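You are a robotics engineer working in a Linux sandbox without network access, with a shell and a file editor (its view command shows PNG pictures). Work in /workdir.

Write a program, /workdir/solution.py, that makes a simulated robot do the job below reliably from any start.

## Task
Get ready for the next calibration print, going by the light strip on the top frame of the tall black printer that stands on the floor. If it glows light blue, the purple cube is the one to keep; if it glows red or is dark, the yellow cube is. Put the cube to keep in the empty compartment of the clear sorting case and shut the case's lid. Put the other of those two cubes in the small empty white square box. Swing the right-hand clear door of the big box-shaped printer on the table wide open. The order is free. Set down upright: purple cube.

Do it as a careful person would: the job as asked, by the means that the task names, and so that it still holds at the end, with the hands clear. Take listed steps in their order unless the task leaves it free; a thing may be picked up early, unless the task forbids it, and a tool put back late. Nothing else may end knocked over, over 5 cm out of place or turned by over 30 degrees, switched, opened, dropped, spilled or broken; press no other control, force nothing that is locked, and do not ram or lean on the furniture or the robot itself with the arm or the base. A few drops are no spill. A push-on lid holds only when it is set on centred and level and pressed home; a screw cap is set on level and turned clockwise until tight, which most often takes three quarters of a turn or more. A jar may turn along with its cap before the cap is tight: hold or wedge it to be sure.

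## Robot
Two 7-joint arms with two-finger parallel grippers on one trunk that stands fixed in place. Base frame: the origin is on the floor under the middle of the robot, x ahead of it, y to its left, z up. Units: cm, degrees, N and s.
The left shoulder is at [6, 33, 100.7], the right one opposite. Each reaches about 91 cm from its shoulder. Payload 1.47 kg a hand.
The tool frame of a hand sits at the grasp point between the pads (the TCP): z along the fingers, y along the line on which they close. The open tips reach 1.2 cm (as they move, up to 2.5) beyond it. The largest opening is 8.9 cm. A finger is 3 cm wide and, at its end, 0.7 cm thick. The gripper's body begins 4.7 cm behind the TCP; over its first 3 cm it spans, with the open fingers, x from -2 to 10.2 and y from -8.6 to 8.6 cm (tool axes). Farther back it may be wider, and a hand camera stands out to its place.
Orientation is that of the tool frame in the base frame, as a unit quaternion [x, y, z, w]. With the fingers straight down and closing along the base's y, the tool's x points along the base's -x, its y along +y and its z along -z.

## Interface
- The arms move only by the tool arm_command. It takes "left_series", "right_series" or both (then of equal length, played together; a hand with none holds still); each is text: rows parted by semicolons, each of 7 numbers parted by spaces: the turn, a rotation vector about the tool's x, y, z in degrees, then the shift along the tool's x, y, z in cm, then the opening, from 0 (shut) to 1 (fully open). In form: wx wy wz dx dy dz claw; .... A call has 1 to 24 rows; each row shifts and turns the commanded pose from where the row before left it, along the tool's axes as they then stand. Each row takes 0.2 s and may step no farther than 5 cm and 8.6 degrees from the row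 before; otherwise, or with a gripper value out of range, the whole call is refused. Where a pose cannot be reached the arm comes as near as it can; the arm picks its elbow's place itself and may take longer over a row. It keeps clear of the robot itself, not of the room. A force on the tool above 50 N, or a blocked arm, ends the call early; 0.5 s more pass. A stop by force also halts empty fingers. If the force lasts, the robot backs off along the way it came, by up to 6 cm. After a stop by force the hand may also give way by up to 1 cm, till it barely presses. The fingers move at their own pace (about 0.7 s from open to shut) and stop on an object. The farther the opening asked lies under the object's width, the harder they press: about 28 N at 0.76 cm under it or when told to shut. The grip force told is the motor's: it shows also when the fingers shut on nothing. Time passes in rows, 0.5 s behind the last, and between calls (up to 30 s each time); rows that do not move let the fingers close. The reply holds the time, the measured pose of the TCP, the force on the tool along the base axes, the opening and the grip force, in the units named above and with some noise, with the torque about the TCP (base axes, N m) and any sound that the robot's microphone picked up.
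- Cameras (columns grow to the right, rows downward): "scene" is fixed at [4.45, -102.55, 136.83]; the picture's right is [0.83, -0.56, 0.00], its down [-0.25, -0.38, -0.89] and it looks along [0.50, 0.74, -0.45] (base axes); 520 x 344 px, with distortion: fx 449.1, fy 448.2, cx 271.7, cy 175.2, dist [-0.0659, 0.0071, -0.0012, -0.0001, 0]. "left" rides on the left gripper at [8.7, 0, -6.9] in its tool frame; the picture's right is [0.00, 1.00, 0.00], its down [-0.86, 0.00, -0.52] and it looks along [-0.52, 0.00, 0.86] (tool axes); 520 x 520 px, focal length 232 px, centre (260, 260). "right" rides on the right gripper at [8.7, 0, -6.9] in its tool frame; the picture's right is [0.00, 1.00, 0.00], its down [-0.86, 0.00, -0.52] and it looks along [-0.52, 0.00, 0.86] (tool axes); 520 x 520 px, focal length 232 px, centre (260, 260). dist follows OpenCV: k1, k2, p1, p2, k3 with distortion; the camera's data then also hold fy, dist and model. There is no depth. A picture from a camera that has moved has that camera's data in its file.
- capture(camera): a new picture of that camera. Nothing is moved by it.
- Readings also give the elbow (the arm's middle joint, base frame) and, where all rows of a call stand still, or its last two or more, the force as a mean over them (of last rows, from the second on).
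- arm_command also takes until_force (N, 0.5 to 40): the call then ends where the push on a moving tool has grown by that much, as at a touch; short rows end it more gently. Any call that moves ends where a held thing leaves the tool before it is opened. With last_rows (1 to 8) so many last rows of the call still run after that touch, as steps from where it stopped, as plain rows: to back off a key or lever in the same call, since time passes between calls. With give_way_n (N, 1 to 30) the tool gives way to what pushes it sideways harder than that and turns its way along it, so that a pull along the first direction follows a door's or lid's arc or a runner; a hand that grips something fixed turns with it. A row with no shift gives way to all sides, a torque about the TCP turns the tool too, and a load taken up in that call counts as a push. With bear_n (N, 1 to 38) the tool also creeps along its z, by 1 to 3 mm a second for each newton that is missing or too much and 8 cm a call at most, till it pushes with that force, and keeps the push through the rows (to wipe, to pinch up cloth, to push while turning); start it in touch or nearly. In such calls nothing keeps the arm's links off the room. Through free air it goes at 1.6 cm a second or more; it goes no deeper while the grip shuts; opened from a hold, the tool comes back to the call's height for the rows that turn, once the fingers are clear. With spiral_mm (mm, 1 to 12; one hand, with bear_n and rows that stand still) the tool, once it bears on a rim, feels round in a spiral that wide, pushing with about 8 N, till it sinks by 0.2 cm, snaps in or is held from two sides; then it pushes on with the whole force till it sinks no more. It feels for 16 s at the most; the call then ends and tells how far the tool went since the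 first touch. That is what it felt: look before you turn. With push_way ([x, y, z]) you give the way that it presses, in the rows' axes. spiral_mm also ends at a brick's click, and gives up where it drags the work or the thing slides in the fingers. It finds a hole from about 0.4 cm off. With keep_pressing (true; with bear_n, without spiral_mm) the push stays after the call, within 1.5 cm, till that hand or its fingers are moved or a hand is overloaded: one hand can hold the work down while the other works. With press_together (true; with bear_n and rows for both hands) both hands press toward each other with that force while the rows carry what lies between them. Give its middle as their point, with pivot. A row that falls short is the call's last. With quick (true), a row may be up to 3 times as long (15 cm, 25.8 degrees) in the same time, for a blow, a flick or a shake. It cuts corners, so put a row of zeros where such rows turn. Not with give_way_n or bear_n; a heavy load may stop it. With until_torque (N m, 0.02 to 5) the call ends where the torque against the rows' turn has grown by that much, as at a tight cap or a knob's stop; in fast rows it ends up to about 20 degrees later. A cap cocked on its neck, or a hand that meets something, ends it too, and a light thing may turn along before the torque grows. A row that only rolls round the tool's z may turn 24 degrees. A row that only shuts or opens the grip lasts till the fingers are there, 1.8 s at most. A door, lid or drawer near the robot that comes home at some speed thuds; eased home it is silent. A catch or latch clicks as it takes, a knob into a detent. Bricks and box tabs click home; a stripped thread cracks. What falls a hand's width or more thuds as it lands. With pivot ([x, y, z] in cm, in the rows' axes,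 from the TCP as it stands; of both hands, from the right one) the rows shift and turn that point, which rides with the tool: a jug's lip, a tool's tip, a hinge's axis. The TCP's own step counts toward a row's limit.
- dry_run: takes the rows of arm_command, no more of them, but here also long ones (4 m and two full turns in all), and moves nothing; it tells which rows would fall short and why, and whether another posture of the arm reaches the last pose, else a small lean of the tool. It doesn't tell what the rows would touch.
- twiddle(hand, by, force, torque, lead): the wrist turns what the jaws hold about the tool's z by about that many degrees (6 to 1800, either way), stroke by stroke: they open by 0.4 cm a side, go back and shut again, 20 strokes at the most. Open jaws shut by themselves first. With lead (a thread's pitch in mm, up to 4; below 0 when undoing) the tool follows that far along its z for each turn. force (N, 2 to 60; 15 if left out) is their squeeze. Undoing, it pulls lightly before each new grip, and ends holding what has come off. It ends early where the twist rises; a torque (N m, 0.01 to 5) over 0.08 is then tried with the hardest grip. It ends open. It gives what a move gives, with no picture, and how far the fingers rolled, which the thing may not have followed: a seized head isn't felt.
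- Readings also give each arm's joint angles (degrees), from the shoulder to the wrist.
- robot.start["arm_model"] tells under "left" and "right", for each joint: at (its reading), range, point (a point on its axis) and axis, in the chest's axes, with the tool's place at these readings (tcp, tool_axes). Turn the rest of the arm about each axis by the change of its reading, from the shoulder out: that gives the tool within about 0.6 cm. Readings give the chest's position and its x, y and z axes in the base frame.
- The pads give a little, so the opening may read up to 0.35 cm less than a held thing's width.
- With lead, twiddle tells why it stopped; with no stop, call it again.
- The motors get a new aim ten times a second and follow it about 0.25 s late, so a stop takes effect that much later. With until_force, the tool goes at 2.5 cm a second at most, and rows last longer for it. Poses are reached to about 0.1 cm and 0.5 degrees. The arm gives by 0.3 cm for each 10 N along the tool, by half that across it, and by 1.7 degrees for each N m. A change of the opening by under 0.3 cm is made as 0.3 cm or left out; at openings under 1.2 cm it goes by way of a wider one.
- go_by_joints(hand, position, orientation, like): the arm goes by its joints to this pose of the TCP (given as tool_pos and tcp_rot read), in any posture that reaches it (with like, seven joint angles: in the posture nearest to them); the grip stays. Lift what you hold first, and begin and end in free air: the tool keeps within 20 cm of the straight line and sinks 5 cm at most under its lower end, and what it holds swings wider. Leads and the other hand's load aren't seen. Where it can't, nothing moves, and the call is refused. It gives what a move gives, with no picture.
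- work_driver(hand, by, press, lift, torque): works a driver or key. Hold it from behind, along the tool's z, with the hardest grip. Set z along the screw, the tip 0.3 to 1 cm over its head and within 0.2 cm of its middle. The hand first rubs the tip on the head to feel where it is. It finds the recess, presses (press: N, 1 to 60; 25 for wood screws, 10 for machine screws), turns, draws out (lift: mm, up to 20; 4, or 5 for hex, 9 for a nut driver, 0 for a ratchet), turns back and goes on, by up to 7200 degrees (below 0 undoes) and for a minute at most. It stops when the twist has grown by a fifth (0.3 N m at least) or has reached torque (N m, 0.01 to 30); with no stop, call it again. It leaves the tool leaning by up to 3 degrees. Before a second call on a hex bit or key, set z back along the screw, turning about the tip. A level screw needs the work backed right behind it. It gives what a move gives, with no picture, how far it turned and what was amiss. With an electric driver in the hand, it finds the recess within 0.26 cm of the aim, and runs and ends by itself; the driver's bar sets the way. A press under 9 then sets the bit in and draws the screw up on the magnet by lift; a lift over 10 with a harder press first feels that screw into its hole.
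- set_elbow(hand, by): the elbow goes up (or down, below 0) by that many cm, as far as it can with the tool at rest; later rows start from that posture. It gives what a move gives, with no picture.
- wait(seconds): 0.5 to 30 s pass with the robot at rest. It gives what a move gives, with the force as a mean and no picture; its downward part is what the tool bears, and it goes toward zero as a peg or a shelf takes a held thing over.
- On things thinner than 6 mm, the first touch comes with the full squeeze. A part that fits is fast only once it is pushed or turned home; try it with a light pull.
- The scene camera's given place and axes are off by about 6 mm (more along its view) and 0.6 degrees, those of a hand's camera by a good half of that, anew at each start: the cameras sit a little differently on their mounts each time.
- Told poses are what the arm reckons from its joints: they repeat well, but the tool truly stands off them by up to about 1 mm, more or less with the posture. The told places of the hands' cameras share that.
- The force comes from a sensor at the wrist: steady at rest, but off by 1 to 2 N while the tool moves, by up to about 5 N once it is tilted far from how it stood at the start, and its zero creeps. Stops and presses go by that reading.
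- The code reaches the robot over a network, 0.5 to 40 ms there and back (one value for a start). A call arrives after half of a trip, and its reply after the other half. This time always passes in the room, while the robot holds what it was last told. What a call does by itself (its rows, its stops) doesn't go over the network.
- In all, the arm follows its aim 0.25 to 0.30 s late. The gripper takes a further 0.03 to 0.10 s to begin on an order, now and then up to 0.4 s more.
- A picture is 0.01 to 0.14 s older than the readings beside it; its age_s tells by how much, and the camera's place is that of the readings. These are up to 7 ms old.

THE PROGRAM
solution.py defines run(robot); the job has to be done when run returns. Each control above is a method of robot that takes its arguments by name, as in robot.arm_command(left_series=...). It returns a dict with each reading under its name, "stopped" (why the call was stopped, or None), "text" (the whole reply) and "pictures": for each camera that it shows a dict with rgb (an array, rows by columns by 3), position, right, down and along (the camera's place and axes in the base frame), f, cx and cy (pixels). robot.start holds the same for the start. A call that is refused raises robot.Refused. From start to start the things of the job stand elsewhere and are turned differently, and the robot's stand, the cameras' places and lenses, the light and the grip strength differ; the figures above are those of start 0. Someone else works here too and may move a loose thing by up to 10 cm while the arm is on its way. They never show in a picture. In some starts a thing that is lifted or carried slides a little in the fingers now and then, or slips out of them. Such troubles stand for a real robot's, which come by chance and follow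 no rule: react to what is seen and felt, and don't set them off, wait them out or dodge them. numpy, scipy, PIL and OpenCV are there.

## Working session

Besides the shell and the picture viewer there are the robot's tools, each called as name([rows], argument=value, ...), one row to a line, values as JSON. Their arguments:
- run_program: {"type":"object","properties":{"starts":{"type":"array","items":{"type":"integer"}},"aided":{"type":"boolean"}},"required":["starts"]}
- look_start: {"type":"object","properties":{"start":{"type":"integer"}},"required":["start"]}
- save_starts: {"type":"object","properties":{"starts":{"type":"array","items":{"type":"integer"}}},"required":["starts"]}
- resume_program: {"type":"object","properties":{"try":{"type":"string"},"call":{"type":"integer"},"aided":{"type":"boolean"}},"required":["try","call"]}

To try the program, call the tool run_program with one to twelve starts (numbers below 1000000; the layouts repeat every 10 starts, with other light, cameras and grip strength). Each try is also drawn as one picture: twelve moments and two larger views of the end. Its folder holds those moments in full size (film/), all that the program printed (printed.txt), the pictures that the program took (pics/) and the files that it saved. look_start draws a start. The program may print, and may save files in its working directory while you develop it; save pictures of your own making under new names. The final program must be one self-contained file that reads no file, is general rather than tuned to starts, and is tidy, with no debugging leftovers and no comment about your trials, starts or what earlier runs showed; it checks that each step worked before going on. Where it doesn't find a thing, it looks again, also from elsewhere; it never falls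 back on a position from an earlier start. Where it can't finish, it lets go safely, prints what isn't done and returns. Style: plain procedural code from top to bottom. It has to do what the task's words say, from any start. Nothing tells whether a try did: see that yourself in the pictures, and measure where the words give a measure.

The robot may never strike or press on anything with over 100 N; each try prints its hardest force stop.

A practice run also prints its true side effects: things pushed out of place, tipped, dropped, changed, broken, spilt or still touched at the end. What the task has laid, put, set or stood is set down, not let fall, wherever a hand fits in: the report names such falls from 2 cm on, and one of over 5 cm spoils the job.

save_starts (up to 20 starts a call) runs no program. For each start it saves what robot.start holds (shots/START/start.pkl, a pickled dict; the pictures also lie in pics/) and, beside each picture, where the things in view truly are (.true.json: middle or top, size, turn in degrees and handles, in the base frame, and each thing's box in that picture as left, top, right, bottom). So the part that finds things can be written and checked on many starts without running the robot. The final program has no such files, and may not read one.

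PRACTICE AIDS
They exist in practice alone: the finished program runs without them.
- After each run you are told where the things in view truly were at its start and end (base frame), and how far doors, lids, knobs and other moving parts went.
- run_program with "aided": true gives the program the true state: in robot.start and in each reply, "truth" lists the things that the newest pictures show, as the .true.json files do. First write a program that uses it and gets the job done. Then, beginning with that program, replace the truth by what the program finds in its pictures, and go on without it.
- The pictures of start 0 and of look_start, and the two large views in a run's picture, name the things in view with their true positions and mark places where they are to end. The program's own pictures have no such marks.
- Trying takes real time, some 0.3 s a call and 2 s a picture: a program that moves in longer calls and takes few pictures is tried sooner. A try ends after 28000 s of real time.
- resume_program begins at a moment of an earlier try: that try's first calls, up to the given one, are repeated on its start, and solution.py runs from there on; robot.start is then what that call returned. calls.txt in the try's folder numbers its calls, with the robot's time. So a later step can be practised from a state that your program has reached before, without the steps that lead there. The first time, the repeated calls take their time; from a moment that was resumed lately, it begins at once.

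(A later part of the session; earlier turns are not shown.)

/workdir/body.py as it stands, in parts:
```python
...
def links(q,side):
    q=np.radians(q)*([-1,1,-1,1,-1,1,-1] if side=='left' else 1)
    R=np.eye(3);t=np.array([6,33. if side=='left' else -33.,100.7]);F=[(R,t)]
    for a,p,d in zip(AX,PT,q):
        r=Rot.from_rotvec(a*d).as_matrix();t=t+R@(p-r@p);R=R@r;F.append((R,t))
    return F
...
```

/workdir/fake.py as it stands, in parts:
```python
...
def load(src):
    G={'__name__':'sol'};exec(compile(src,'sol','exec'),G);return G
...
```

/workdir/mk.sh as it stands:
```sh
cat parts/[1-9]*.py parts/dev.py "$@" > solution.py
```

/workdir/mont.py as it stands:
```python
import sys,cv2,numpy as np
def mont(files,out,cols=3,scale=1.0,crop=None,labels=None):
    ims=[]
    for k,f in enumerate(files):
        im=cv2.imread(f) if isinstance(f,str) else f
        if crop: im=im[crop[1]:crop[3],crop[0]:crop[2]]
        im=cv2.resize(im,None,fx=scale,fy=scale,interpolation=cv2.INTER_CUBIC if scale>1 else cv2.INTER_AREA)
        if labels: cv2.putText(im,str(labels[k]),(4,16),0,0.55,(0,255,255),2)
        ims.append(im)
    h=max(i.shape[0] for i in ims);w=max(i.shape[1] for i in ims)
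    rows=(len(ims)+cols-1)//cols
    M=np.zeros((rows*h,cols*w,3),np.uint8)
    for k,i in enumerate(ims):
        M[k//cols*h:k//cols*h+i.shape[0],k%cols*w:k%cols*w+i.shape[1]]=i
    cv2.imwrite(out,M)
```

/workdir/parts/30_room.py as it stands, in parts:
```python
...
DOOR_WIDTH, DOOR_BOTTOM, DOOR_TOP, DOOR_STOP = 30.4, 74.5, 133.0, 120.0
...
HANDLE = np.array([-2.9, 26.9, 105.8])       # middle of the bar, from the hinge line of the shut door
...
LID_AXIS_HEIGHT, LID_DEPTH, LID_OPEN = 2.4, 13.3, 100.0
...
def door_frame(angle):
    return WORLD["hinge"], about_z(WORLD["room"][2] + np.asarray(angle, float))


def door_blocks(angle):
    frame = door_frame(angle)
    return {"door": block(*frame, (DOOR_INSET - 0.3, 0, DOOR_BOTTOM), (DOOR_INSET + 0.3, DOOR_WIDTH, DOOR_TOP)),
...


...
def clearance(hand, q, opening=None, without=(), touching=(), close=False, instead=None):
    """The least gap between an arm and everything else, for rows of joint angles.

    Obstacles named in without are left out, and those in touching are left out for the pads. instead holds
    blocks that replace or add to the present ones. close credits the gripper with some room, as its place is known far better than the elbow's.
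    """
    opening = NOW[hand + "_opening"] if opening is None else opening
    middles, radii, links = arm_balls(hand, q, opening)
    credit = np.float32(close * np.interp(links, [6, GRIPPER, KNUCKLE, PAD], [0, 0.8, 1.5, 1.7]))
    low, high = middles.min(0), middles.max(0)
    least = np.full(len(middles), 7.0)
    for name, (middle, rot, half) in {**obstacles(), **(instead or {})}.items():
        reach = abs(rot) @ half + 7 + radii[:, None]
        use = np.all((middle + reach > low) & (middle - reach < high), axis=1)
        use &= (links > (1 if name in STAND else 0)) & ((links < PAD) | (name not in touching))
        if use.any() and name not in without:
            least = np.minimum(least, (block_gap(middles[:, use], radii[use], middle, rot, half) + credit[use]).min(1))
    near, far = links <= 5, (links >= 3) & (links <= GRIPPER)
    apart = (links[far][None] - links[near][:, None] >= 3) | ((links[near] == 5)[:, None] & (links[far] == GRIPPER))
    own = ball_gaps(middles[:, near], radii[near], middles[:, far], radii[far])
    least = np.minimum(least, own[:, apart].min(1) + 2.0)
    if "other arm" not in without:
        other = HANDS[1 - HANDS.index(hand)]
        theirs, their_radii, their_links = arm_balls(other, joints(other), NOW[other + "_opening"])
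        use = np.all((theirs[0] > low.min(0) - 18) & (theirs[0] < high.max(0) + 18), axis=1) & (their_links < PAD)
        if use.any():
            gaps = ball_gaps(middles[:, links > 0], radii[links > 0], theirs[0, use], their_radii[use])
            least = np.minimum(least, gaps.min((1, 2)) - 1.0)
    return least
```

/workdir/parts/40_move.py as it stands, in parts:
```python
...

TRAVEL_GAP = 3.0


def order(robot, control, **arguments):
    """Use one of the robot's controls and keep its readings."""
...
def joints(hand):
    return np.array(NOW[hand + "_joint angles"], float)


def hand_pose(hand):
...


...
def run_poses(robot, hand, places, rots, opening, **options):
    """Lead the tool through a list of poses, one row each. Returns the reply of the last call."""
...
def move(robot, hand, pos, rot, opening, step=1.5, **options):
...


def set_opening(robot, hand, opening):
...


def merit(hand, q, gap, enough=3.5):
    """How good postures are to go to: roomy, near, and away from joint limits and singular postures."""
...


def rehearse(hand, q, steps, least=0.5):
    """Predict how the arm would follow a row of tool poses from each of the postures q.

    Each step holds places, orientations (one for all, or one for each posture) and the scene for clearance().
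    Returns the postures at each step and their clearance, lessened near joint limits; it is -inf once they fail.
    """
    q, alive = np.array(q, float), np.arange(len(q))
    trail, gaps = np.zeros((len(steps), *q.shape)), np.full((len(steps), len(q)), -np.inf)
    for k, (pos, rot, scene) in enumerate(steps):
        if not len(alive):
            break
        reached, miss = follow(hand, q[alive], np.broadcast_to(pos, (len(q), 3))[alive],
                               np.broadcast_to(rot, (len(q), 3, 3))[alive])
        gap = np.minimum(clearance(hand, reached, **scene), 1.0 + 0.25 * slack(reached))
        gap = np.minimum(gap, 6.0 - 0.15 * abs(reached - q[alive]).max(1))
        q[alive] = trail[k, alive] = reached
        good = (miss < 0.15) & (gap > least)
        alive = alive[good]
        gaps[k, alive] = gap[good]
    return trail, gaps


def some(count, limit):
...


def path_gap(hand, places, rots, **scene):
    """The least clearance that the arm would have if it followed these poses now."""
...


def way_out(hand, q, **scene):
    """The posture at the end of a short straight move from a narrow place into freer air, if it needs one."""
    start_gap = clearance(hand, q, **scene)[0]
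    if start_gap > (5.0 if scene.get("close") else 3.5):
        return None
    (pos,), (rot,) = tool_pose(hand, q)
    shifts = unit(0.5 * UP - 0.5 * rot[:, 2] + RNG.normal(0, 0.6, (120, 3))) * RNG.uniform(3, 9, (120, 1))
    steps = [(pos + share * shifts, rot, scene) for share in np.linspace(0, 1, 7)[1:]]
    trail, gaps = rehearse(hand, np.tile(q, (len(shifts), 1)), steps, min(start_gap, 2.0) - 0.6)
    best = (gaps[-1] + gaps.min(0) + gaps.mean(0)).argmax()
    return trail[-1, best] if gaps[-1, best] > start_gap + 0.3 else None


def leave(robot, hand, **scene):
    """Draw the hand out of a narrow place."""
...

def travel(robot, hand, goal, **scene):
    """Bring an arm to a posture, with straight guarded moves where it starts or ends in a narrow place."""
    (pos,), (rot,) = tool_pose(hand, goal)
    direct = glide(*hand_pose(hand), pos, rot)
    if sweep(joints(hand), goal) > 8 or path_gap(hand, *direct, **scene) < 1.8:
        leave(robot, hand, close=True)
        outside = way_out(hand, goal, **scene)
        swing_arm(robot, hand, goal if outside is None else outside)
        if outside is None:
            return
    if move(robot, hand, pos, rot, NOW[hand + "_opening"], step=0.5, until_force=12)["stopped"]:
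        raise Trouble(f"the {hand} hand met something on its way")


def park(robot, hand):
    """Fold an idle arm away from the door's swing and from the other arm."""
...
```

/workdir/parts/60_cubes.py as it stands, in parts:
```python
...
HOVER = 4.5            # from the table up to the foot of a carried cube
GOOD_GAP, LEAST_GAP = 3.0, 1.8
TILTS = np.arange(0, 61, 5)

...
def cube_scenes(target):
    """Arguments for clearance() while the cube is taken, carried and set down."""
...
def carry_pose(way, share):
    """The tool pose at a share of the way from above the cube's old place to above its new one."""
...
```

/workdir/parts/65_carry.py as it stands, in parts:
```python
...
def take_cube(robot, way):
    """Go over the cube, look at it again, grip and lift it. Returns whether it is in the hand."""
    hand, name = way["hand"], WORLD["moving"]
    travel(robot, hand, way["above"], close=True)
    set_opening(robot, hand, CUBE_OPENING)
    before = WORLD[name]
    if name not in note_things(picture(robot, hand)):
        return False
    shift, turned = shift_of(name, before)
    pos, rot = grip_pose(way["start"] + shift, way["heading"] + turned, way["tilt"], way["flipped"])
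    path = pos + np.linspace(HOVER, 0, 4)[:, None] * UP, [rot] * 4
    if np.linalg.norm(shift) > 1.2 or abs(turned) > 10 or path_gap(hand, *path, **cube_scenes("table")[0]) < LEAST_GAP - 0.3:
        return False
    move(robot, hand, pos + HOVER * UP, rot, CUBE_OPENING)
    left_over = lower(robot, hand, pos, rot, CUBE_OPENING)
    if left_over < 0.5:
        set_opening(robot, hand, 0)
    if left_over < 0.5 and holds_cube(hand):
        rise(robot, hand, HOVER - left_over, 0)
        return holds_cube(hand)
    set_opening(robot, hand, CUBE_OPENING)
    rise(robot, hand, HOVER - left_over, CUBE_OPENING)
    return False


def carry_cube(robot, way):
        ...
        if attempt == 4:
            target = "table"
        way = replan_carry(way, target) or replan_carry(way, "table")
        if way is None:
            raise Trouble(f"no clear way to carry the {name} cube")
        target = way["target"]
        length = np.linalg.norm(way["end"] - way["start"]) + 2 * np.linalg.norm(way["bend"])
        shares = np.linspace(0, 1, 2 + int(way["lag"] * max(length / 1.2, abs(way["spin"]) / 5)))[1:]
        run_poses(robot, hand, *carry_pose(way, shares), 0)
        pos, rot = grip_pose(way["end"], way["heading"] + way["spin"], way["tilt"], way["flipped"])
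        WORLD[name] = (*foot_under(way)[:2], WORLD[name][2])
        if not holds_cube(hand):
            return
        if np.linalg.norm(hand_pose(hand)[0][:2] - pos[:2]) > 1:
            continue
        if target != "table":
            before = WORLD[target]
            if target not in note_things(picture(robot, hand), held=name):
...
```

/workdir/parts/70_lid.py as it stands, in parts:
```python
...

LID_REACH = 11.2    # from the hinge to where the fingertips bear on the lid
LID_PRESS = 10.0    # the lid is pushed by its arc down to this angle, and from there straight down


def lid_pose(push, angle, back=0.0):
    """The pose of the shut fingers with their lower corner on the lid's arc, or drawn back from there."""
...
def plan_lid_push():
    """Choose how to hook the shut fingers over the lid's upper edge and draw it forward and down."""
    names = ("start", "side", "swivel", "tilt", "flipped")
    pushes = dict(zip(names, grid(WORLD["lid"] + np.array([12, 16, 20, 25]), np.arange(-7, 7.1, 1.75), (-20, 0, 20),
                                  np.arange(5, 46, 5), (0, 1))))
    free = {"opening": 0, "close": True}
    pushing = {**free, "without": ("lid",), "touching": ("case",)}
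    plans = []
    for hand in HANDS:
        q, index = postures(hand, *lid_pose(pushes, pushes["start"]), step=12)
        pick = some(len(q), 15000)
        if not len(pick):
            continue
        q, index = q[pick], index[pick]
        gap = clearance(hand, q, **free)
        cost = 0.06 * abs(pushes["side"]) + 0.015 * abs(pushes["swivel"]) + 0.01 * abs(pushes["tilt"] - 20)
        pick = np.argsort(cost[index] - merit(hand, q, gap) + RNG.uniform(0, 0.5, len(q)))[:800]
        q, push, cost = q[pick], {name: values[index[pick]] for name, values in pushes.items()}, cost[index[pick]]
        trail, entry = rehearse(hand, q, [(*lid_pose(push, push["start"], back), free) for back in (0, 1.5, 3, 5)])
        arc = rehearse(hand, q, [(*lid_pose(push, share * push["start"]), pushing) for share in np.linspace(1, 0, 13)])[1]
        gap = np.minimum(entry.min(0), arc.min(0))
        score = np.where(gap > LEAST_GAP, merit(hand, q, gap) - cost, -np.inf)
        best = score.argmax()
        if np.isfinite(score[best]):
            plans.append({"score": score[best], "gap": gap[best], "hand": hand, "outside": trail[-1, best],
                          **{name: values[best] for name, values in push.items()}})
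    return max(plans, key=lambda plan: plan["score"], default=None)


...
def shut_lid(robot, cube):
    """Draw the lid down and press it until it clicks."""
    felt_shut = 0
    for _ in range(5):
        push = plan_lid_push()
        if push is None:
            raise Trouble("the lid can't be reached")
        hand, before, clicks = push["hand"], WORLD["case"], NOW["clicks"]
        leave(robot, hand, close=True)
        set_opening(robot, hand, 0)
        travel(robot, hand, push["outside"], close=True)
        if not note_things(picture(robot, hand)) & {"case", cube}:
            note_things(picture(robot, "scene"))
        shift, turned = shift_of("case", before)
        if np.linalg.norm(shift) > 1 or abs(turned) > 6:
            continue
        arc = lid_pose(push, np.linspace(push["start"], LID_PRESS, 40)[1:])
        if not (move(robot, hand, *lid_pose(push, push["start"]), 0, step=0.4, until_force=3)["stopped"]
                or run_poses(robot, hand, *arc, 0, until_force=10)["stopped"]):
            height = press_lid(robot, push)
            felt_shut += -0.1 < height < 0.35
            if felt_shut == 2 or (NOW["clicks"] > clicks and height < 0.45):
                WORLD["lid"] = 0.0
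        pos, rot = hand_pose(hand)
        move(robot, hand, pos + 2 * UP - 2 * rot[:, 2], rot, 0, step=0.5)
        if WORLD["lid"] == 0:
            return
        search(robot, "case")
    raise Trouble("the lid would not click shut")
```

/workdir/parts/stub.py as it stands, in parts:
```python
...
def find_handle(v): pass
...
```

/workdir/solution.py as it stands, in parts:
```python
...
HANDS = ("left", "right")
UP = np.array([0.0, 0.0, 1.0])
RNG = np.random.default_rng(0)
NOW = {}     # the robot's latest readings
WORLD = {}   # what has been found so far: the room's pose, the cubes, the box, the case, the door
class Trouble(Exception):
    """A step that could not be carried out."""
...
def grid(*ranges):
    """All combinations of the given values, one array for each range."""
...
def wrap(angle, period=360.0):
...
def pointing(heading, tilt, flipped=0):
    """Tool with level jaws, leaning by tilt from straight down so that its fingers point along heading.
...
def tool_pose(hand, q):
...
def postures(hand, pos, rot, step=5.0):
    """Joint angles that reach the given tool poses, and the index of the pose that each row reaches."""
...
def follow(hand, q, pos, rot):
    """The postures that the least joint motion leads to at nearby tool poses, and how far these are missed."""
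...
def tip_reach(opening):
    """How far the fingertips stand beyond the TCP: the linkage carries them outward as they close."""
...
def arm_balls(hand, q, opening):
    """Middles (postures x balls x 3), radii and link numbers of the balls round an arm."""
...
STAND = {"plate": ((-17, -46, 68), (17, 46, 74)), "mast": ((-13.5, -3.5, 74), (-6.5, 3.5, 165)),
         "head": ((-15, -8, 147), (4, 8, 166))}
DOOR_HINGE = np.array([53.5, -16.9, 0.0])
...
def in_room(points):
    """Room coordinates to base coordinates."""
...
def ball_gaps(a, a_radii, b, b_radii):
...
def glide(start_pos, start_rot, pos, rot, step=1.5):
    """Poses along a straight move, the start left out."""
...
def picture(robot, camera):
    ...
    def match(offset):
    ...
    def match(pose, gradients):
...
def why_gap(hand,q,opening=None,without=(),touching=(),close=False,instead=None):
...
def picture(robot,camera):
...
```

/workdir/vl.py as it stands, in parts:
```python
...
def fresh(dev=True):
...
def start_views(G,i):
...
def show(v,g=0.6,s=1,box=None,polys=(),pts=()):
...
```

```bash
cd /workdir; grep -n -m3 -B14 -A3 'hardest press' runs/012_start5/printed.txt | cut -c1-330; grep -n 'stops so far: [0-9]' runs/012_start5/printed.txt | awk -F'stops so far' '{print $2}' | uniq -c; for s in 4 5; do grep -B5 '>> press_lid' runs/012_start$s/printed.txt | cut -c1-200; done; grep '>> plan' runs/012_start[45]/printed.txt | cut -c1-420
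```

```text
131-  t=180.5 go_ r [ 42.65   9.47 110.64] 41 20 39 95 101 -66 101 F [0.1, -0.1, -0.2] o 8.89 g 0.1 err 0.6 gap 7.0  
132-  t=185.5 arm r [ 51.21   9.61 109.8 ] 37 27 36 85 98 -60 94 F [0.2, -0.2, -0.3] o 8.89 g 0.0 rows 18 {'until_force': 12}  
133-  picture 12 right ['open_door', 'attempt']
134-  t=186.9 arm r [ 51.21   9.63 109.79] 37 28 36 84 98 -61 94 F [0.1, -0.2, -0.4] o 4.97 g 0.1 rows 1   
135-  t=189.5 arm r [ 54.69  10.06 107.74] 37 32 34 80 96 -58 93 F [-0.1, -0.1, -0.4] o 4.97 g 0.1 rows 10 {'until_force': 5}  
136-  t=191.7 arm r [ 54.73   9.86 107.76] 36 32 35 81 96 -58 93 F [-0.8, -3.5, -0.4] o 1.75 g 28.1 rows 6 {'give_way_n': 4}  
137-  t=193.3 arm r [ 53.63   9.69 107.72] 35 29 35 86 95 -56 95 F [-2.4, -7.1, -0.3] o 1.75 g 28.2 rows 5   
138-  t=194.9 arm r [ 51.97   9.34 107.72] 33 23 36 94 95 -51 97 F [1.3, -2.5, 0.0] o 1.75 g 27.9 rows 5   
139-  t=196.5 arm r [ 47.55   7.81 107.74] 28 8 38 113 96 -37 100 F [1.1, -2.0, -0.3] o 1.75 g 27.8 rows 5   
140-  t=198.1 arm r [ 43.5    5.59 107.72] 26 -7 36 127 98 -19 99 F [2.8, -1.9, -0.3] o 1.75 g 28.1 rows 5   
141-  t=199.7 arm r [ 39.8    2.65 107.71] 52 -19 7 136 106 -11 83 F [1.8, -1.4, -0.3] o 1.75 g 28.1 rows 5   
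142-  t=201.3 arm r [ 36.75  -0.84 107.66] 91 -35 -27 141 113 -19 57 F [2.9, -1.4, -0.4] o 1.75 g 28.3 rows 5   
143-  t=202.9 arm r [ 34.29  -4.86 107.67] 105 -56 -38 143 118 -32 35 F [3.2, -1.0, -0.4] o 1.75 g 28.1 rows 5   
144-  t=204.6 arm r [ 32.59  -9.22 107.67] 112 -75 -41 141 125 -46 14 F [3.0, -0.5, -0.4] o 1.75 g 27.3 rows 5   
145:  t=206.7 arm r [ 31.84 -12.52 107.66] 113 -84 -42 137 132 -54 0 F [0.5, -1.1, -0.2] o 1.75 g 27.9 rows 5  row 5 (right hand): the arm was blocked (forearm on something outside); th ['the right forearm leant on something, up to 45 N', 'hardest press of base, trunk or arm so far: 44 N', 'stops so far: 1']
146:  t=207.7 arm r [ 31.83 -12.51 107.66] 114 -85 -42 137 130 -56 1 F [0.0, 0.4, -0.3] o 5.0 g 0.0 rows 1   ['hardest press of base, trunk or arm so far: 44 N', 'stops so far: 1']
147:  t=209.3 arm r [ 31.42 -13.96 108.72] 114 -86 -39 136 132 -58 0 F [-0.3, 0.5, -0.1] o 5.0 g 0.1 rows 8 {'until_force': 8} row 6 (right hand): the arm was blocked (forearm on something outside); th ['the right forearm leant on something, up to 56 N', 'hardest press of base, trunk or arm so far: 56 N', 'stops so far: 2']
148->> pull_door [] True 0.1s
149-  picture 13 right ['open_door', 'attempt']
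150-  t=211.8 arm r [ 30.01 -13.86 111.78] 114 -82 -35 134 136 -59 2 F [3.7, -0.1, 1.3] o 5.08 g 2.0 rows 16 {'until_force': 12} row 9 (right hand): the force on the tool changed by as much as was asked; ['hardest press of base, trunk or arm so far: 56 N', 'stops so far: 2']
      2 : 1']
     21 : 2']
  t=135.9 arm r [ 71.32 -37.09  86.38] 39 39 -46 103 33 27 2 F [0.1, -0.3, 0.0] o 0.0 g 22.7 rows 24 {'until_force': 10}  
  t=139.9 arm r [ 67.27 -35.37  79.16] 39 40 -39 113 38 15 0 F [0.3, -0.3, -0.1] o 0.0 g 22.7 rows 15 {'until_force': 10}  
  t=144.5 arm r [ 67.29 -35.27  77.9 ] 38 41 -38 112 41 14 -1 F [0.0, -0.1, 1.0] o 0.0 g 21.9 rows 24 {'until_force': 3} row 20 (right hand): the force on the tool changed by as much as was asked 
  t=147.2 arm r [ 67.24 -35.28  77.75] 38 41 -37 113 41 13 -1 F [-2.1, 0.8, 9.5] o 0.0 g 21.8 rows 11 {'until_force': 20}  
  t=150.6 arm r [ 67.26 -35.29  77.46] 37 41 -36 113 41 13 -2 F [-6.6, 0.9, 23.1] o 0.0 g 22.1 rows 14 {'until_force': 30}  ['heard: click']
>> press_lid [] 0.2056185291491488 0.0s
  t=138.9 arm r [ 75.24 -43.5   86.3 ] 8 35 -18 102 -4 10 25 F [0.3, -0.4, -0.1] o 0.0 g 20.2 rows 24 {'until_force': 10}  
  t=142.9 arm r [ 71.26 -41.66  79.25] 14 39 -22 112 -5 -1 30 F [0.3, -0.3, 0.0] o 0.0 g 19.6 rows 15 {'until_force': 10}  
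  t=147.8 arm r [ 71.16 -41.61  77.89] 14 41 -22 112 -4 -3 30 F [0.3, -0.5, 1.2] o 0.0 g 22.1 rows 24 {'until_force': 3} row 22 (right hand): the force on the tool changed by as much as was asked 
  t=150.6 arm r [ 71.14 -41.58  77.57] 14 41 -22 111 -4 -3 30 F [-3.0, 0.8, 8.5] o 0.0 g 21.9 rows 11 {'until_force': 20}  
  t=153.5 arm r [ 71.22 -41.63  77.5 ] 14 41 -22 111 -4 -4 30 F [-6.6, 1.5, 19.0] o 0.0 g 22.2 rows 12 {'until_force': 30}  ['heard: click']
>> press_lid [] 0.23271283696539058 0.0s
runs/012_start4/printed.txt:>> plan_transfer ['box'] {'score': (1.44), 'hand': 'right', 'target': 'box', 'start': ([ 68.2, -19.7,  72. ]), 'heading': (130.0), 'tilt': (20.0), 'flipped': (0.0), 'back': (0.0), 'skew': (10.0), 'cost': (1.58), 'end': ([ 85.9, -23. ,  72.3]), 'spin': (-115.0), 'lag': (1.0), 'gap': (2.52)} 1.6s
runs/012_start4/printed.txt:>> plan_transfer ['case'] {'score': (3.43), 'hand': 'right', 'target': 'case', 'start': ([ 63.3, -27.1,  72. ]), 'heading': (-122.0), 'tilt': (0.0), 'flipped': (1.0), 'back': (0.0), 'skew': (0.0), 'cost': (0.45), 'end': ([ 64.64, -44.41,  72.3 ]), 'spin': (7.75), 'lag': (1.7), 'gap': (3.8)} 1.9s
runs/012_start4/printed.txt:>> plan_lid_push [] {'score': (2.45), 'gap': (3.46), 'hand': 'right', 'start': (125.0), 'side': (-7.0), 'swivel': (0.0), 'tilt': (25.0), 'flipped': (1.0)} 1.2s
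runs/012_start4/printed.txt:>> plan_pull [] {'score': (15.35), 'gap': (2.28), 'hand': 'right', 'end': (116.0), 'swivel': (20.0), 'tilt': (60.0), 'flipped': (1.0), 'rise': (-1.5)} 3.5s
runs/012_start5/printed.txt:>> plan_transfer ['box'] {'score': (1.46), 'hand': 'right', 'target': 'box', 'start': ([ 84.6, -23.8,  72. ]), 'heading': (404.0), 'tilt': (45.0), 'flipped': (1.0), 'back': (0.0), 'skew': (10.0), 'cost': (1.23), 'end': ([ 92.7, -34.5,  72.3]), 'spin': (-44.0), 'lag': (1.0), 'gap': (2.2)} 1.2s
runs/012_start5/printed.txt:>> plan_transfer ['case'] {'score': (2.43), 'hand': 'right', 'target': 'case', 'start': ([ 78.98, -22.97,  72.  ]), 'heading': (74.0), 'tilt': (25.0), 'flipped': (0.0), 'back': (0.8), 'skew': (10.0), 'cost': (1.08), 'end': ([ 69.57, -49.56,  72.3 ]), 'spin': (-8.25), 'lag': (1.0), 'gap': (2.66)} 1.2s
runs/012_start5/printed.txt:>> plan_transfer ['case'] {'score': (3.27), 'hand': 'right', 'target': 'case', 'start': ([ 81.6, -28. ,  72. ]), 'heading': (62.0), 'tilt': (20.0), 'flipped': (0.0), 'back': (0.0), 'skew': (0.0), 'cost': (0.65), 'end': ([ 69.64, -49.41,  72.3 ]), 'spin': (3.75), 'lag': (1.0), 'gap': (3.83)} 1.3s
runs/012_start5/printed.txt:>> plan_lid_push [] {'score': (1.67), 'gap': (2.63), 'hand': 'right', 'start': (125.0), 'side': (-5.25), 'swivel': (0.0), 'tilt': (35.0), 'flipped': (1.0)} 0.9s
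runs/012_start5/printed.txt:>> plan_pull [] {'score': (15.64), 'gap': (2.55), 'hand': 'right', 'end': (116.0), 'swivel': (10.0), 'tilt': (60.0), 'flipped': (0.0), 'rise': (1.5)} 3.8s
runs/012_start5/printed.txt:>> plan_pull [] {'score': (15.14), 'gap': (2.33), 'hand': 'right', 'end': (116.0), 'swivel': (30.0), 'tilt': (90.0), 'flipped': (1.0), 'rise': (1.5)} 2.7s
```

View /workdir/runs/012_start5/film.png

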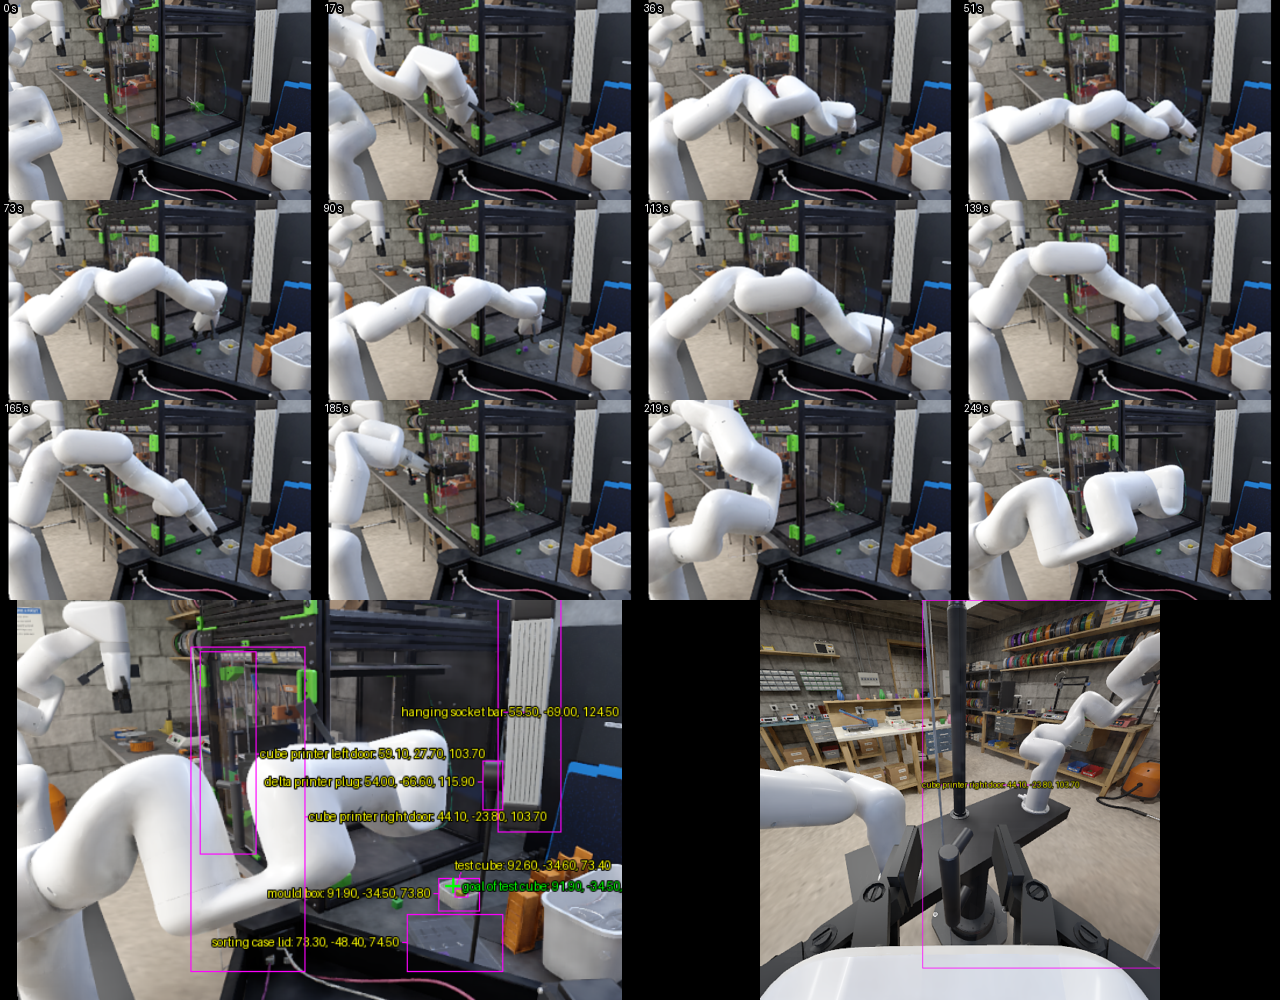

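```bash
cd /workdir && cat runs/012_start5/calls.txt | sed -n 100,104p | cut -c1-300; cat > t17.py <<'EOF'
from vl import *
import re
G=fake.load(open('solution.py').read());globals().update({k:G[k] for k in G if not k.startswith('__')})
def rows(path):
    out=[]
    for l in open(path):
        m=re.match(r'  t=([\d.]+) (arm|go_) (\w) \[(.*?)\] ([-\d ]+) F .* o ([\d.]+) g',l)
        if m: out.append((float(m[1]),m[2],'left' if m[3]=='l' else 'right',np.array(m[5].split(),float),float(m[6])))
    return out
if __name__=='__main__':
  for run,i in (('011_start1',1),('011_start2',2),('011_start3',3),('012_start4',4),('012_start5',5)):
    start_views(G,i);WORLD.update(room=tl.STAND[i],door=0.,lid=0.);WORLD['hinge']=in_room(DOOR_HINGE)
    R=rows(f'runs/{run}/printed.txt');print(run)
    for a,b in zip(R,R[1:]):
        if b[1]!='arm' or a[2]!=b[2]: continue
        h=a[2];q=a[3]+.5*np.sign(a[3]);qb=b[3]+.5*np.sign(b[3])
        (p0,),(r0,)=tool_pose(h,q);(p1,),(r1,)=tool_pose(h,qb)
        P,Rr=glide(p0,r0,p1,r1,1.0);x=q
        for p,r in zip(P,Rr): x=follow(h,x,p[None],r[None])[0][0]
        e=np.abs(arm_balls(h,x,2)[0]-arm_balls(h,qb,2)[0]).max()
        if e>0.8:
            m,rad,l=arm_balls(h,qb,2)
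            near,far=l<=5,(l>=3)&(l<=7);apart=(l[far][None]-l[near][:,None]>=3)|((l[near]==5)[:,None]&(l[far]==7))
            own=ball_gaps(m[:,near],rad[near],m[:,far],rad[far])[0];own=np.where(apart,own,99);k=np.unravel_index(own.argmin(),own.shape)
            print(' t',b[0],'dev %.1f'%e,q.astype(int),'->',qb.astype(int),'pred',x.astype(int),'own %.1f'%own.min(),l[near][k[0]],l[far][k[1]],why_gap(h,qb,2,without=('door','handle'))[0])
EOF
python t17.py
```

```text
100 196.5 s arm_command
101 198.1 s arm_command
102 199.7 s arm_command
103 201.3 s arm_command
104 202.9 s arm_command
011_start1
011_start2
 t 190.5 dev 2.2 [-55 -71  -3 158 155 -35  24] -> [-58 -76  14 159 159 -45  40] pred [-63 -77  13 158 164 -44  32] own 3.1 1 7 (-0.4, 'mast', 'L3', 'raw -0.4')
 t 192.5 dev 6.5 [-58 -76  14 159 159 -45  40] -> [-48 -70  33 158 155 -58  70] pred [-64 -79  30 156 168 -53  47] own 1.4 1 7 (1.7, 'mast', 'L3', 'raw 1.7')
 t 194.5 dev 8.3 [-48 -70  33 158 155 -58  70] -> [-41 -52  46 152 153 -73 100] pred [-58 -67  47 150 164 -66  78] own 1.6 1 7 (6.1, 'mast', 'L3', 'raw 6.1')
011_start3
 t 212.2 dev 1.0 [ 42 -32  31 134 155 -35  54] -> [ 62 -42  15 143 156 -36  46] pred [ 59 -42  16 143 160 -35  42] own 4.7 5 7 (8.9, 'mast', 'L5', 'raw 8.9')
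 t 218.2 dev 7.8 [ 86 -69  -5 152 157 -50  23] -> [108 -83  -6 155 146 -65  33] pred [ 92 -80  -9 153 157 -58  15] own 1.9 1 7 (0.6, 'delta side 0', 'L2', 'raw 0.6')
012_start4
012_start5
 t 199.7 dev 1.3 [ 26  -7  36 127  98 -19  99] -> [ 52 -19   7 136 106 -11  83] pred [ 48 -20  11 139  96 -10  94] own 5.0 5 7 (15.6, 'printer', 'L9', 'raw 15.6')
 t 206.7 dev 0.9 [112 -75 -41 141 125 -46  14] -> [113 -84 -42 137 132 -54   0] pred [115 -86 -41 137 130 -56   2] own 6.4 5 7 (0.1, 'delta side 0', 'L3', 'raw 0.1')
```

```bash
cd /workdir && python - <<'EOF'
p='parts/30_room.py';s=open(p).read()
s=s.replace('''    least = np.minimum(least, own[:, apart].min(1) + 2.0)
''','''    own += np.where((links[near] <= 1)[:, None] & (links[far] >= 6), -1.0, 2.0)   # the arm shies away from its own base
    least = np.minimum(least, own[:, apart].min(1))
''')
s=s.replace('''    Obstacles named in without are left out, and those in touching are left out for the pads. instead holds
    blocks that replace or add to the present ones. close credits the gripper with some room, as its place is known far better than the elbow's.
''','''    Obstacles named in without are left out, and those in touching are left out for the pads. instead holds
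    blocks that replace the present ones. close credits the gripper with some room, as its place is known far
    better than the elbow's.
''')
open(p,'w').write(s)
p='parts/40_move.py';s=open(p).read()
s=s.replace("TRAVEL_GAP = 3.0\n","# Clearances: sought on the way through free air, good and least for planned work, and where a move is broken off.\nTRAVEL_GAP, GOOD_GAP, LEAST_GAP, ALARM_GAP = 3.0, 3.0, 1.8, 1.4\n")
s=s.replace('''def way_out(''','''def lead(robot, hand, places, rots, opening, scene, **options):
    """Follow poses a few at a time while the arm's actual posture promises a clear way. Returns how many were reached."""
    for first in range(0, len(places), 8):
        if (path_gap(hand, places[first:first + 10], rots[first:first + 10], **scene) < ALARM_GAP
                or run_poses(robot, hand, places[first:first + 8], rots[first:first + 8], opening, **options)["stopped"]):
            return first
    return len(places)


def way_out(''')
s=s.replace("path_gap(hand, *direct, **scene) < 1.8","path_gap(hand, *direct, **scene) < LEAST_GAP")
s=s.replace('''def rehearse(hand, q, steps, least=0.5):''','''def rehearse(hand, q, steps, least=0.5, jitter=0.0):''')
s=s.replace('''    Returns the postures at each step and''','''    jitter shakes the joints by so many degrees before each step, to show how far the prediction can be trusted.
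    Returns the postures at each step and''')
s=s.replace('''follow(hand, q[alive], np.broadcast_to(pos, (len(q), 3))[alive],
                               np.broadcast_to(rot, (len(q), 3, 3))[alive])''','''follow(hand, q[alive] + RNG.normal(0, jitter, (len(alive), 7)),
                               np.broadcast_to(pos, (len(q), 3))[alive], np.broadcast_to(rot, (len(q), 3, 3))[alive])''')
open(p,'w').write(s)
p='parts/60_cubes.py';s=open(p).read()
s=s.replace("GOOD_GAP, LEAST_GAP = 3.0, 1.8\n","")
open(p,'w').write(s)
p='parts/65_carry.py';s=open(p).read()
s=s.replace("        run_poses(robot, hand, *carry_pose(way, shares), 0)\n","        lead(robot, hand, *carry_pose(way, shares), 0, cube_scenes(target)[1])\n")
s=s.replace("< LEAST_GAP - 0.3","< ALARM_GAP")
open(p,'w').write(s)
EOF
cat > parts/80_door.py <<'EOF'


# ---------------------------------------------------------------- the door

DOOR_GOAL = DOOR_STOP - 4
HANDLE_OPENING, HANDLE_WIDTH = 5.0, 1.8
HANDLE_DEPTH = 1.5                       # from the fingertips back to the bar's middle
DOOR_YIELD = np.array([0, 0.01, 0.01])   # cm given for each N felt: along the swing, along the door, upward


def handle_pose(grip, angle, back=0.0):
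    """The tool pose that holds the door's handle at a door angle, or one drawn back from there."""
    origin, rot = door_frame(angle)
    tool = rot @ pointing(grip["swivel"], grip["tilt"], grip["flipped"])
    bar = origin + rot @ HANDLE + np.asarray(grip["rise"])[..., None] * UP
    return bar - tool[..., 2] * (tip_reach(HANDLE_WIDTH) - HANDLE_DEPTH + back), tool


def door_step(grip, angle, back=None):
    """A step for rehearse(): the handle held, or the open hand drawn back from it. The other arm is taken to be away."""
    scene = {"opening": HANDLE_WIDTH if back is None else HANDLE_OPENING, "close": True, "touching": ("handle",),
             "instead": door_blocks(angle), "without": ("other arm",)}
    return (*handle_pose(grip, angle, back or 0.0), scene)


def plan_pull():
    """Choose the hand and the grip that take the door farthest open in one go."""
    grips = dict(zip(("swivel", "tilt", "flipped", "rise"),
                     grid(np.arange(-50, 51, 10), np.arange(40, 141, 10), (0, 1), (-1.5, 0, 1.5))))
    angles, plans = np.linspace(WORLD["door"], DOOR_GOAL, 2 + int(abs(DOOR_GOAL - WORLD["door"]) / 6)), []
    for hand in HANDS:
        q, index = postures(hand, *handle_pose(grips, angles[0]), step=12)
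        pick = some(len(q), 12000)
        if not len(pick):
            continue
        pick = pick[clearance(hand, q[pick], **door_step(grips, angles[0], 0)[2]) > LEAST_GAP + 0.3]
        pick = pick[some(len(pick), 4000)]
        q, grip = q[pick], {name: values[index[pick]] for name, values in grips.items()}
        trail, gaps = rehearse(hand, q, [door_step(grip, angle) for angle in angles], LEAST_GAP + 0.3)
        last = np.maximum(np.isfinite(gaps).sum(0) - 1, 0)
        worth = (merit(hand, q, gaps.min(0, where=np.isfinite(gaps), initial=9))
                 - 0.015 * abs(grip["swivel"]) - 0.01 * abs(grip["tilt"] - 90))
        best = np.argsort(-angles[last] / 8 - worth)[:60]
        shaken = np.repeat(best, 8)
        steps = [door_step({name: values[shaken] for name, values in grip.items()}, angle) for angle in angles]
        reached = np.isfinite(rehearse(hand, q[shaken], steps, LEAST_GAP, jitter=1.5)[1]).sum(0).reshape(-1, 8).mean(1)
        for k, count in zip(best, reached):
            one = {name: values[k] for name, values in grip.items()}
            entry, way_back = (rehearse(hand, trail[n, k][None], [door_step(one, angles[n], back) for back in (0, 2, 4)])
                               for n in (0, last[k]))
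            if last[k] > 0 and min(entry[1].min(), way_back[1].min()) > LEAST_GAP:
                plans.append({"score": worth[k] + 0.75 * min(count, last[k] + 1), "hand": hand,
                              "outside": entry[0][-1, 0], "end": angles[last[k]], **one})
    return max(plans, key=lambda plan: plan["score"], default=None)


def holds_handle(hand):
    return abs(NOW[hand + "_opening"] - HANDLE_WIDTH) < 0.5


def felt_door_angle(grip):
    """The door's angle, going by the place of the hand that holds it."""
    now, shut = (pos - WORLD["hinge"] for pos in (hand_pose(grip["hand"])[0], handle_pose(grip, 0.0)[0]))
    return wrap(np.degrees(np.arctan2(now[1], now[0]) - np.arctan2(shut[1], shut[0])))


def pull_door(robot, grip):
    """Grip the handle and lead it round the hinge, giving way to what the wrist feels. Ends with the hand drawn back."""
    hand = grip["hand"]
    set_opening(robot, hand, HANDLE_OPENING)
    blocked = move(robot, hand, *handle_pose(grip, WORLD["door"]), HANDLE_OPENING, step=0.4, until_force=5)["stopped"]
    unloaded = np.array(NOW[hand + "_contact_force"]) @ door_frame(WORLD["door"])[1]
    if not blocked:
        order(robot, "arm_command", **{hand + "_series": "; ".join(["0 0 0 0 0 0 0"] * 6)}, give_way_n=4)
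    start = WORLD["door"]
    while not blocked and holds_handle(hand) and start < DOOR_GOAL:
        angles = np.linspace(start, min(start + np.clip(2 * start, 2, 7), DOOR_GOAL), 5)
        ahead = [door_step(grip, angle) for angle in angles[2::2]] + [door_step(grip, angles[-1], back) for back in (2, 4)]
        if rehearse(hand, joints(hand)[None], ahead)[1].min() < LEAST_GAP - 0.1:
            break
        places, rots = map(np.array, zip(*[handle_pose(grip, angle) for angle in angles]))
        frames = door_frame(angles)[1]
        push = np.array(NOW[hand + "_contact_force"]) @ frames[0] - unloaded
        offset = (hand_pose(hand)[0] - places[0]) @ frames[0] * [0, 1, 1] + DOOR_YIELD * push
        blocked = run_poses(robot, hand, (places + frames @ offset)[1:], rots[1:], 0)["stopped"]
        start = angles[-1]
        if holds_handle(hand):
            WORLD["door"] = felt_door_angle(grip)
    set_opening(robot, hand, HANDLE_OPENING)
    pos, rot = hand_pose(hand)
    move(robot, hand, pos - 4 * rot[:, 2], rot, HANDLE_OPENING, step=0.5, until_force=8)


def open_door(robot):
    """Swing the door open, in as many pulls as the arms' reach calls for."""
    for _ in range(8):
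        grip = plan_pull()
        if grip is None:
            break
        hand = grip["hand"]
        park(robot, HANDS[1 - HANDS.index(hand)])
        leave(robot, hand, close=True)
        set_opening(robot, hand, HANDLE_OPENING)
        travel(robot, hand, grip["outside"], close=True)
        find_handle(picture(robot, hand))
        pull_door(robot, grip)
        find_handle(picture(robot, hand))
        leave(robot, hand, close=True)
        if WORLD["door"] > DOOR_GOAL - 6:
            return
    raise Trouble(f"the door stands at about {WORLD['door']:.0f} degrees")
EOF
python - <<'EOF'
p='/workdir/parts/70_lid.py';s=open(p).read()
old=s[s.index("        arc = lid_pose(push, np.linspace(push[\"start\"], LID_PRESS"):s.index("            height = press_lid")]
new='''        angles, reached = np.linspace(push["start"], LID_PRESS, 41), 0
        if not move(robot, hand, *lid_pose(push, angles[0]), 0, step=0.4, until_force=3)["stopped"]:
            reached = lead(robot, hand, *lid_pose(push, angles[1:]), 0, PUSHING_LID, until_force=10)
        WORLD["lid"] = min(WORLD["lid"], angles[reached]) if angles[reached] > 45 else LID_OPEN
        if reached == len(angles) - 1:
'''
s=s.replace(old,new)
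s=s.replace('''    pushing = {**free, "without": ("lid",), "touching": ("case",)}
''','').replace("pushing) for share","PUSHING_LID) for share")
s=s.replace('''from there straight down
''','''from there straight down
PUSHING_LID = {"opening": 0, "close": True, "without": ("lid", "purple", "yellow"), "touching": ("case",)}
''')
s=s.replace("LID_REACH = 11.2 ","LID_REACH = 11.5 ")
open(p,'w').write(s)
EOF
sh mk.sh parts/stub.py
cat > t18.py <<'EOF'
from vl import *
G=fake.load(open('solution.py').read());globals().update({k:G[k] for k in G if not k.startswith('__')})
for i in map(int,sys.argv[1:]):
    start_views(G,i);WORLD.update(room=tl.STAND[i],door=0.,lid=0.);WORLD['hinge']=in_room(DOOR_HINGE);print('layout',i)
    for a in (0,25,50,70,90,105):
        WORLD['door']=float(a);print(a,end=' ');plan_pull()
EOF
(python t18.py 0 1 2 > o1.txt &  python t18.py 3 4 > o2.txt; wait); cat o1.txt o2.txt
```

```text
layout 0
0 >> plan_pull [] {'score': (15.59), 'hand': 'right', 'end': (116.0), 'swivel': (10.0), 'tilt': (50.0), 'flipped': (1.0), 'rise': (1.5)} 4.3s
25 >> plan_pull [] {'score': (13.22), 'hand': 'right', 'end': (116.0), 'swivel': (30.0), 'tilt': (80.0), 'flipped': (1.0), 'rise': (1.5)} 3.8s
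50 >> plan_pull [] {'score': (10.38), 'hand': 'right', 'end': (116.0), 'swivel': (20.0), 'tilt': (60.0), 'flipped': (1.0), 'rise': (1.5)} 3.2s
70 >> plan_pull [] {'score': (7.68), 'hand': 'right', 'end': (116.0), 'swivel': (30.0), 'tilt': (90.0), 'flipped': (1.0), 'rise': (0.0)} 2.9s
90 >> plan_pull [] {'score': (6.35), 'hand': 'right', 'end': (116.0), 'swivel': (10.0), 'tilt': (90.0), 'flipped': (0.0), 'rise': (1.5)} 1.7s
105 >> plan_pull [] {'score': (4.58), 'hand': 'right', 'end': (116.0), 'swivel': (0.0), 'tilt': (90.0), 'flipped': (1.0), 'rise': (1.5)} 1.5s
layout 1
0 >> plan_pull [] {'score': (16.21), 'hand': 'right', 'end': (116.0), 'swivel': (20.0), 'tilt': (60.0), 'flipped': (0.0), 'rise': (1.5)} 4.7s
25 >> plan_pull [] {'score': (13.68), 'hand': 'right', 'end': (116.0), 'swivel': (30.0), 'tilt': (80.0), 'flipped': (0.0), 'rise': (1.5)} 4.0s
50 >> plan_pull [] {'score': (11.09), 'hand': 'right', 'end': (116.0), 'swivel': (30.0), 'tilt': (90.0), 'flipped': (1.0), 'rise': (1.5)} 3.4s
70 >> plan_pull [] {'score': (8.27), 'hand': 'right', 'end': (116.0), 'swivel': (30.0), 'tilt': (90.0), 'flipped': (1.0), 'rise': (1.5)} 3.0s
90 >> plan_pull [] {'score': (6.62), 'hand': 'right', 'end': (116.0), 'swivel': (10.0), 'tilt': (90.0), 'flipped': (1.0), 'rise': (1.5)} 1.7s
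105 >> plan_pull [] {'score': (4.64), 'hand': 'right', 'end': (116.0), 'swivel': (0.0), 'tilt': (90.0), 'flipped': (1.0), 'rise': (1.5)} 1.4s
layout 2
0 >> plan_pull [] {'score': (15.84), 'hand': 'left', 'end': (116.0), 'swivel': (10.0), 'tilt': (50.0), 'flipped': (1.0), 'rise': (1.5)} 2.1s
25 >> plan_pull [] {'score': (12.24), 'hand': 'left', 'end': (116.0), 'swivel': (10.0), 'tilt': (50.0), 'flipped': (0.0), 'rise': (1.5)} 1.9s
50 >> plan_pull [] {'score': (10.62), 'hand': 'right', 'end': (116.0), 'swivel': (-20.0), 'tilt': (60.0), 'flipped': (1.0), 'rise': (1.5)} 3.8s
70 >> plan_pull [] {'score': (8.24), 'hand': 'left', 'end': (116.0), 'swivel': (0.0), 'tilt': (70.0), 'flipped': (1.0), 'rise': (0.0)} 3.7s
90 >> plan_pull [] {'score': (6.52), 'hand': 'left', 'end': (116.0), 'swivel': (-10.0), 'tilt': (80.0), 'flipped': (1.0), 'rise': (0.0)} 3.2s
105 >> plan_pull [] {'score': (4.48), 'hand': 'left', 'end': (116.0), 'swivel': (0.0), 'tilt': (90.0), 'flipped': (1.0), 'rise': (1.5)} 2.9s
layout 3
0 >> plan_pull [] {'score': (9.72), 'hand': 'right', 'end': (75.4), 'swivel': (-10.0), 'tilt': (50.0), 'flipped': (1.0), 'rise': (1.5)} 3.9s
25 >> plan_pull [] {'score': (12.99), 'hand': 'right', 'end': (116.0), 'swivel': (20.0), 'tilt': (50.0), 'flipped': (1.0), 'rise': (1.5)} 3.4s
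50 >> plan_pull [] {'score': (9.51), 'hand': 'right', 'end': (116.0), 'swivel': (20.0), 'tilt': (50.0), 'flipped': (0.0), 'rise': (1.5)} 3.2s
70 >> plan_pull [] {'score': (6.61), 'hand': 'right', 'end': (116.0), 'swivel': (20.0), 'tilt': (50.0), 'flipped': (0.0), 'rise': (1.5)} 2.3s
90 >> plan_pull [] {'score': (5.35), 'hand': 'right', 'end': (116.0), 'swivel': (20.0), 'tilt': (90.0), 'flipped': (0.0), 'rise': (1.5)} 1.5s
105 >> plan_pull [] {'score': (3.83), 'hand': 'right', 'end': (116.0), 'swivel': (0.0), 'tilt': (90.0), 'flipped': (0.0), 'rise': (1.5)} 1.5s
layout 4
0 >> plan_pull [] {'score': (15.61), 'hand': 'right', 'end': (116.0), 'swivel': (20.0), 'tilt': (60.0), 'flipped': (1.0), 'rise': (-1.5)} 4.3s
25 >> plan_pull [] {'score': (12.86), 'hand': 'right', 'end': (116.0), 'swivel': (30.0), 'tilt': (80.0), 'flipped': (1.0), 'rise': (1.5)} 3.9s
50 >> plan_pull [] {'score': (10.65), 'hand': 'right', 'end': (116.0), 'swivel': (30.0), 'tilt': (80.0), 'flipped': (1.0), 'rise': (1.5)} 3.4s
70 >> plan_pull [] {'score': (7.41), 'hand': 'right', 'end': (116.0), 'swivel': (30.0), 'tilt': (90.0), 'flipped': (0.0), 'rise': (-1.5)} 3.1s
90 >> plan_pull [] {'score': (6.1), 'hand': 'right', 'end': (116.0), 'swivel': (20.0), 'tilt': (90.0), 'flipped': (1.0), 'rise': (1.5)} 2.1s
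105 >> plan_pull [] {'score': (4.35), 'hand': 'right', 'end': (116.0), 'swivel': (0.0), 'tilt': (90.0), 'flipped': (1.0), 'rise': (1.5)} 1.5s
```

```bash
cd /workdir && cat >> vl.py <<'EOF'
def shot(G,path,world=True):
    d=pickle.load(open(path,'rb'));G['NOW'].update(d['now']);G['WORLD'].clear()
    if world: G['WORLD'].update(d['world'])
    G['MOUNTS'].clear();v=G['as_view'](d['shot'],d['camera'])
    G['MOUNTS'].clear();G['MOUNTS'].update({k:{'offset':o} for k,o in d['offsets'].items()})
    v['truth']=d['truth'];v['who']=d['who'][0] if d['who'][0]!='look' else d['who'][1];v['path']=path
    return v
EOF
python - <<'EOF'
import sys;sys.path.insert(0,'/workdir')
from vl import *
G=fresh()
fs=sorted(glob.glob('runs/012_start4/shot*.pkl'))+sorted(glob.glob('runs/012_start5/shot*.pkl'))[10:11]
V=[shot(G,f) for f in fs]
mont([show(v,0.8) for v in V],'v/a.png',4,0.95,labels=[v['who'] for v in V])
EOF
```

```text
(no output)
```

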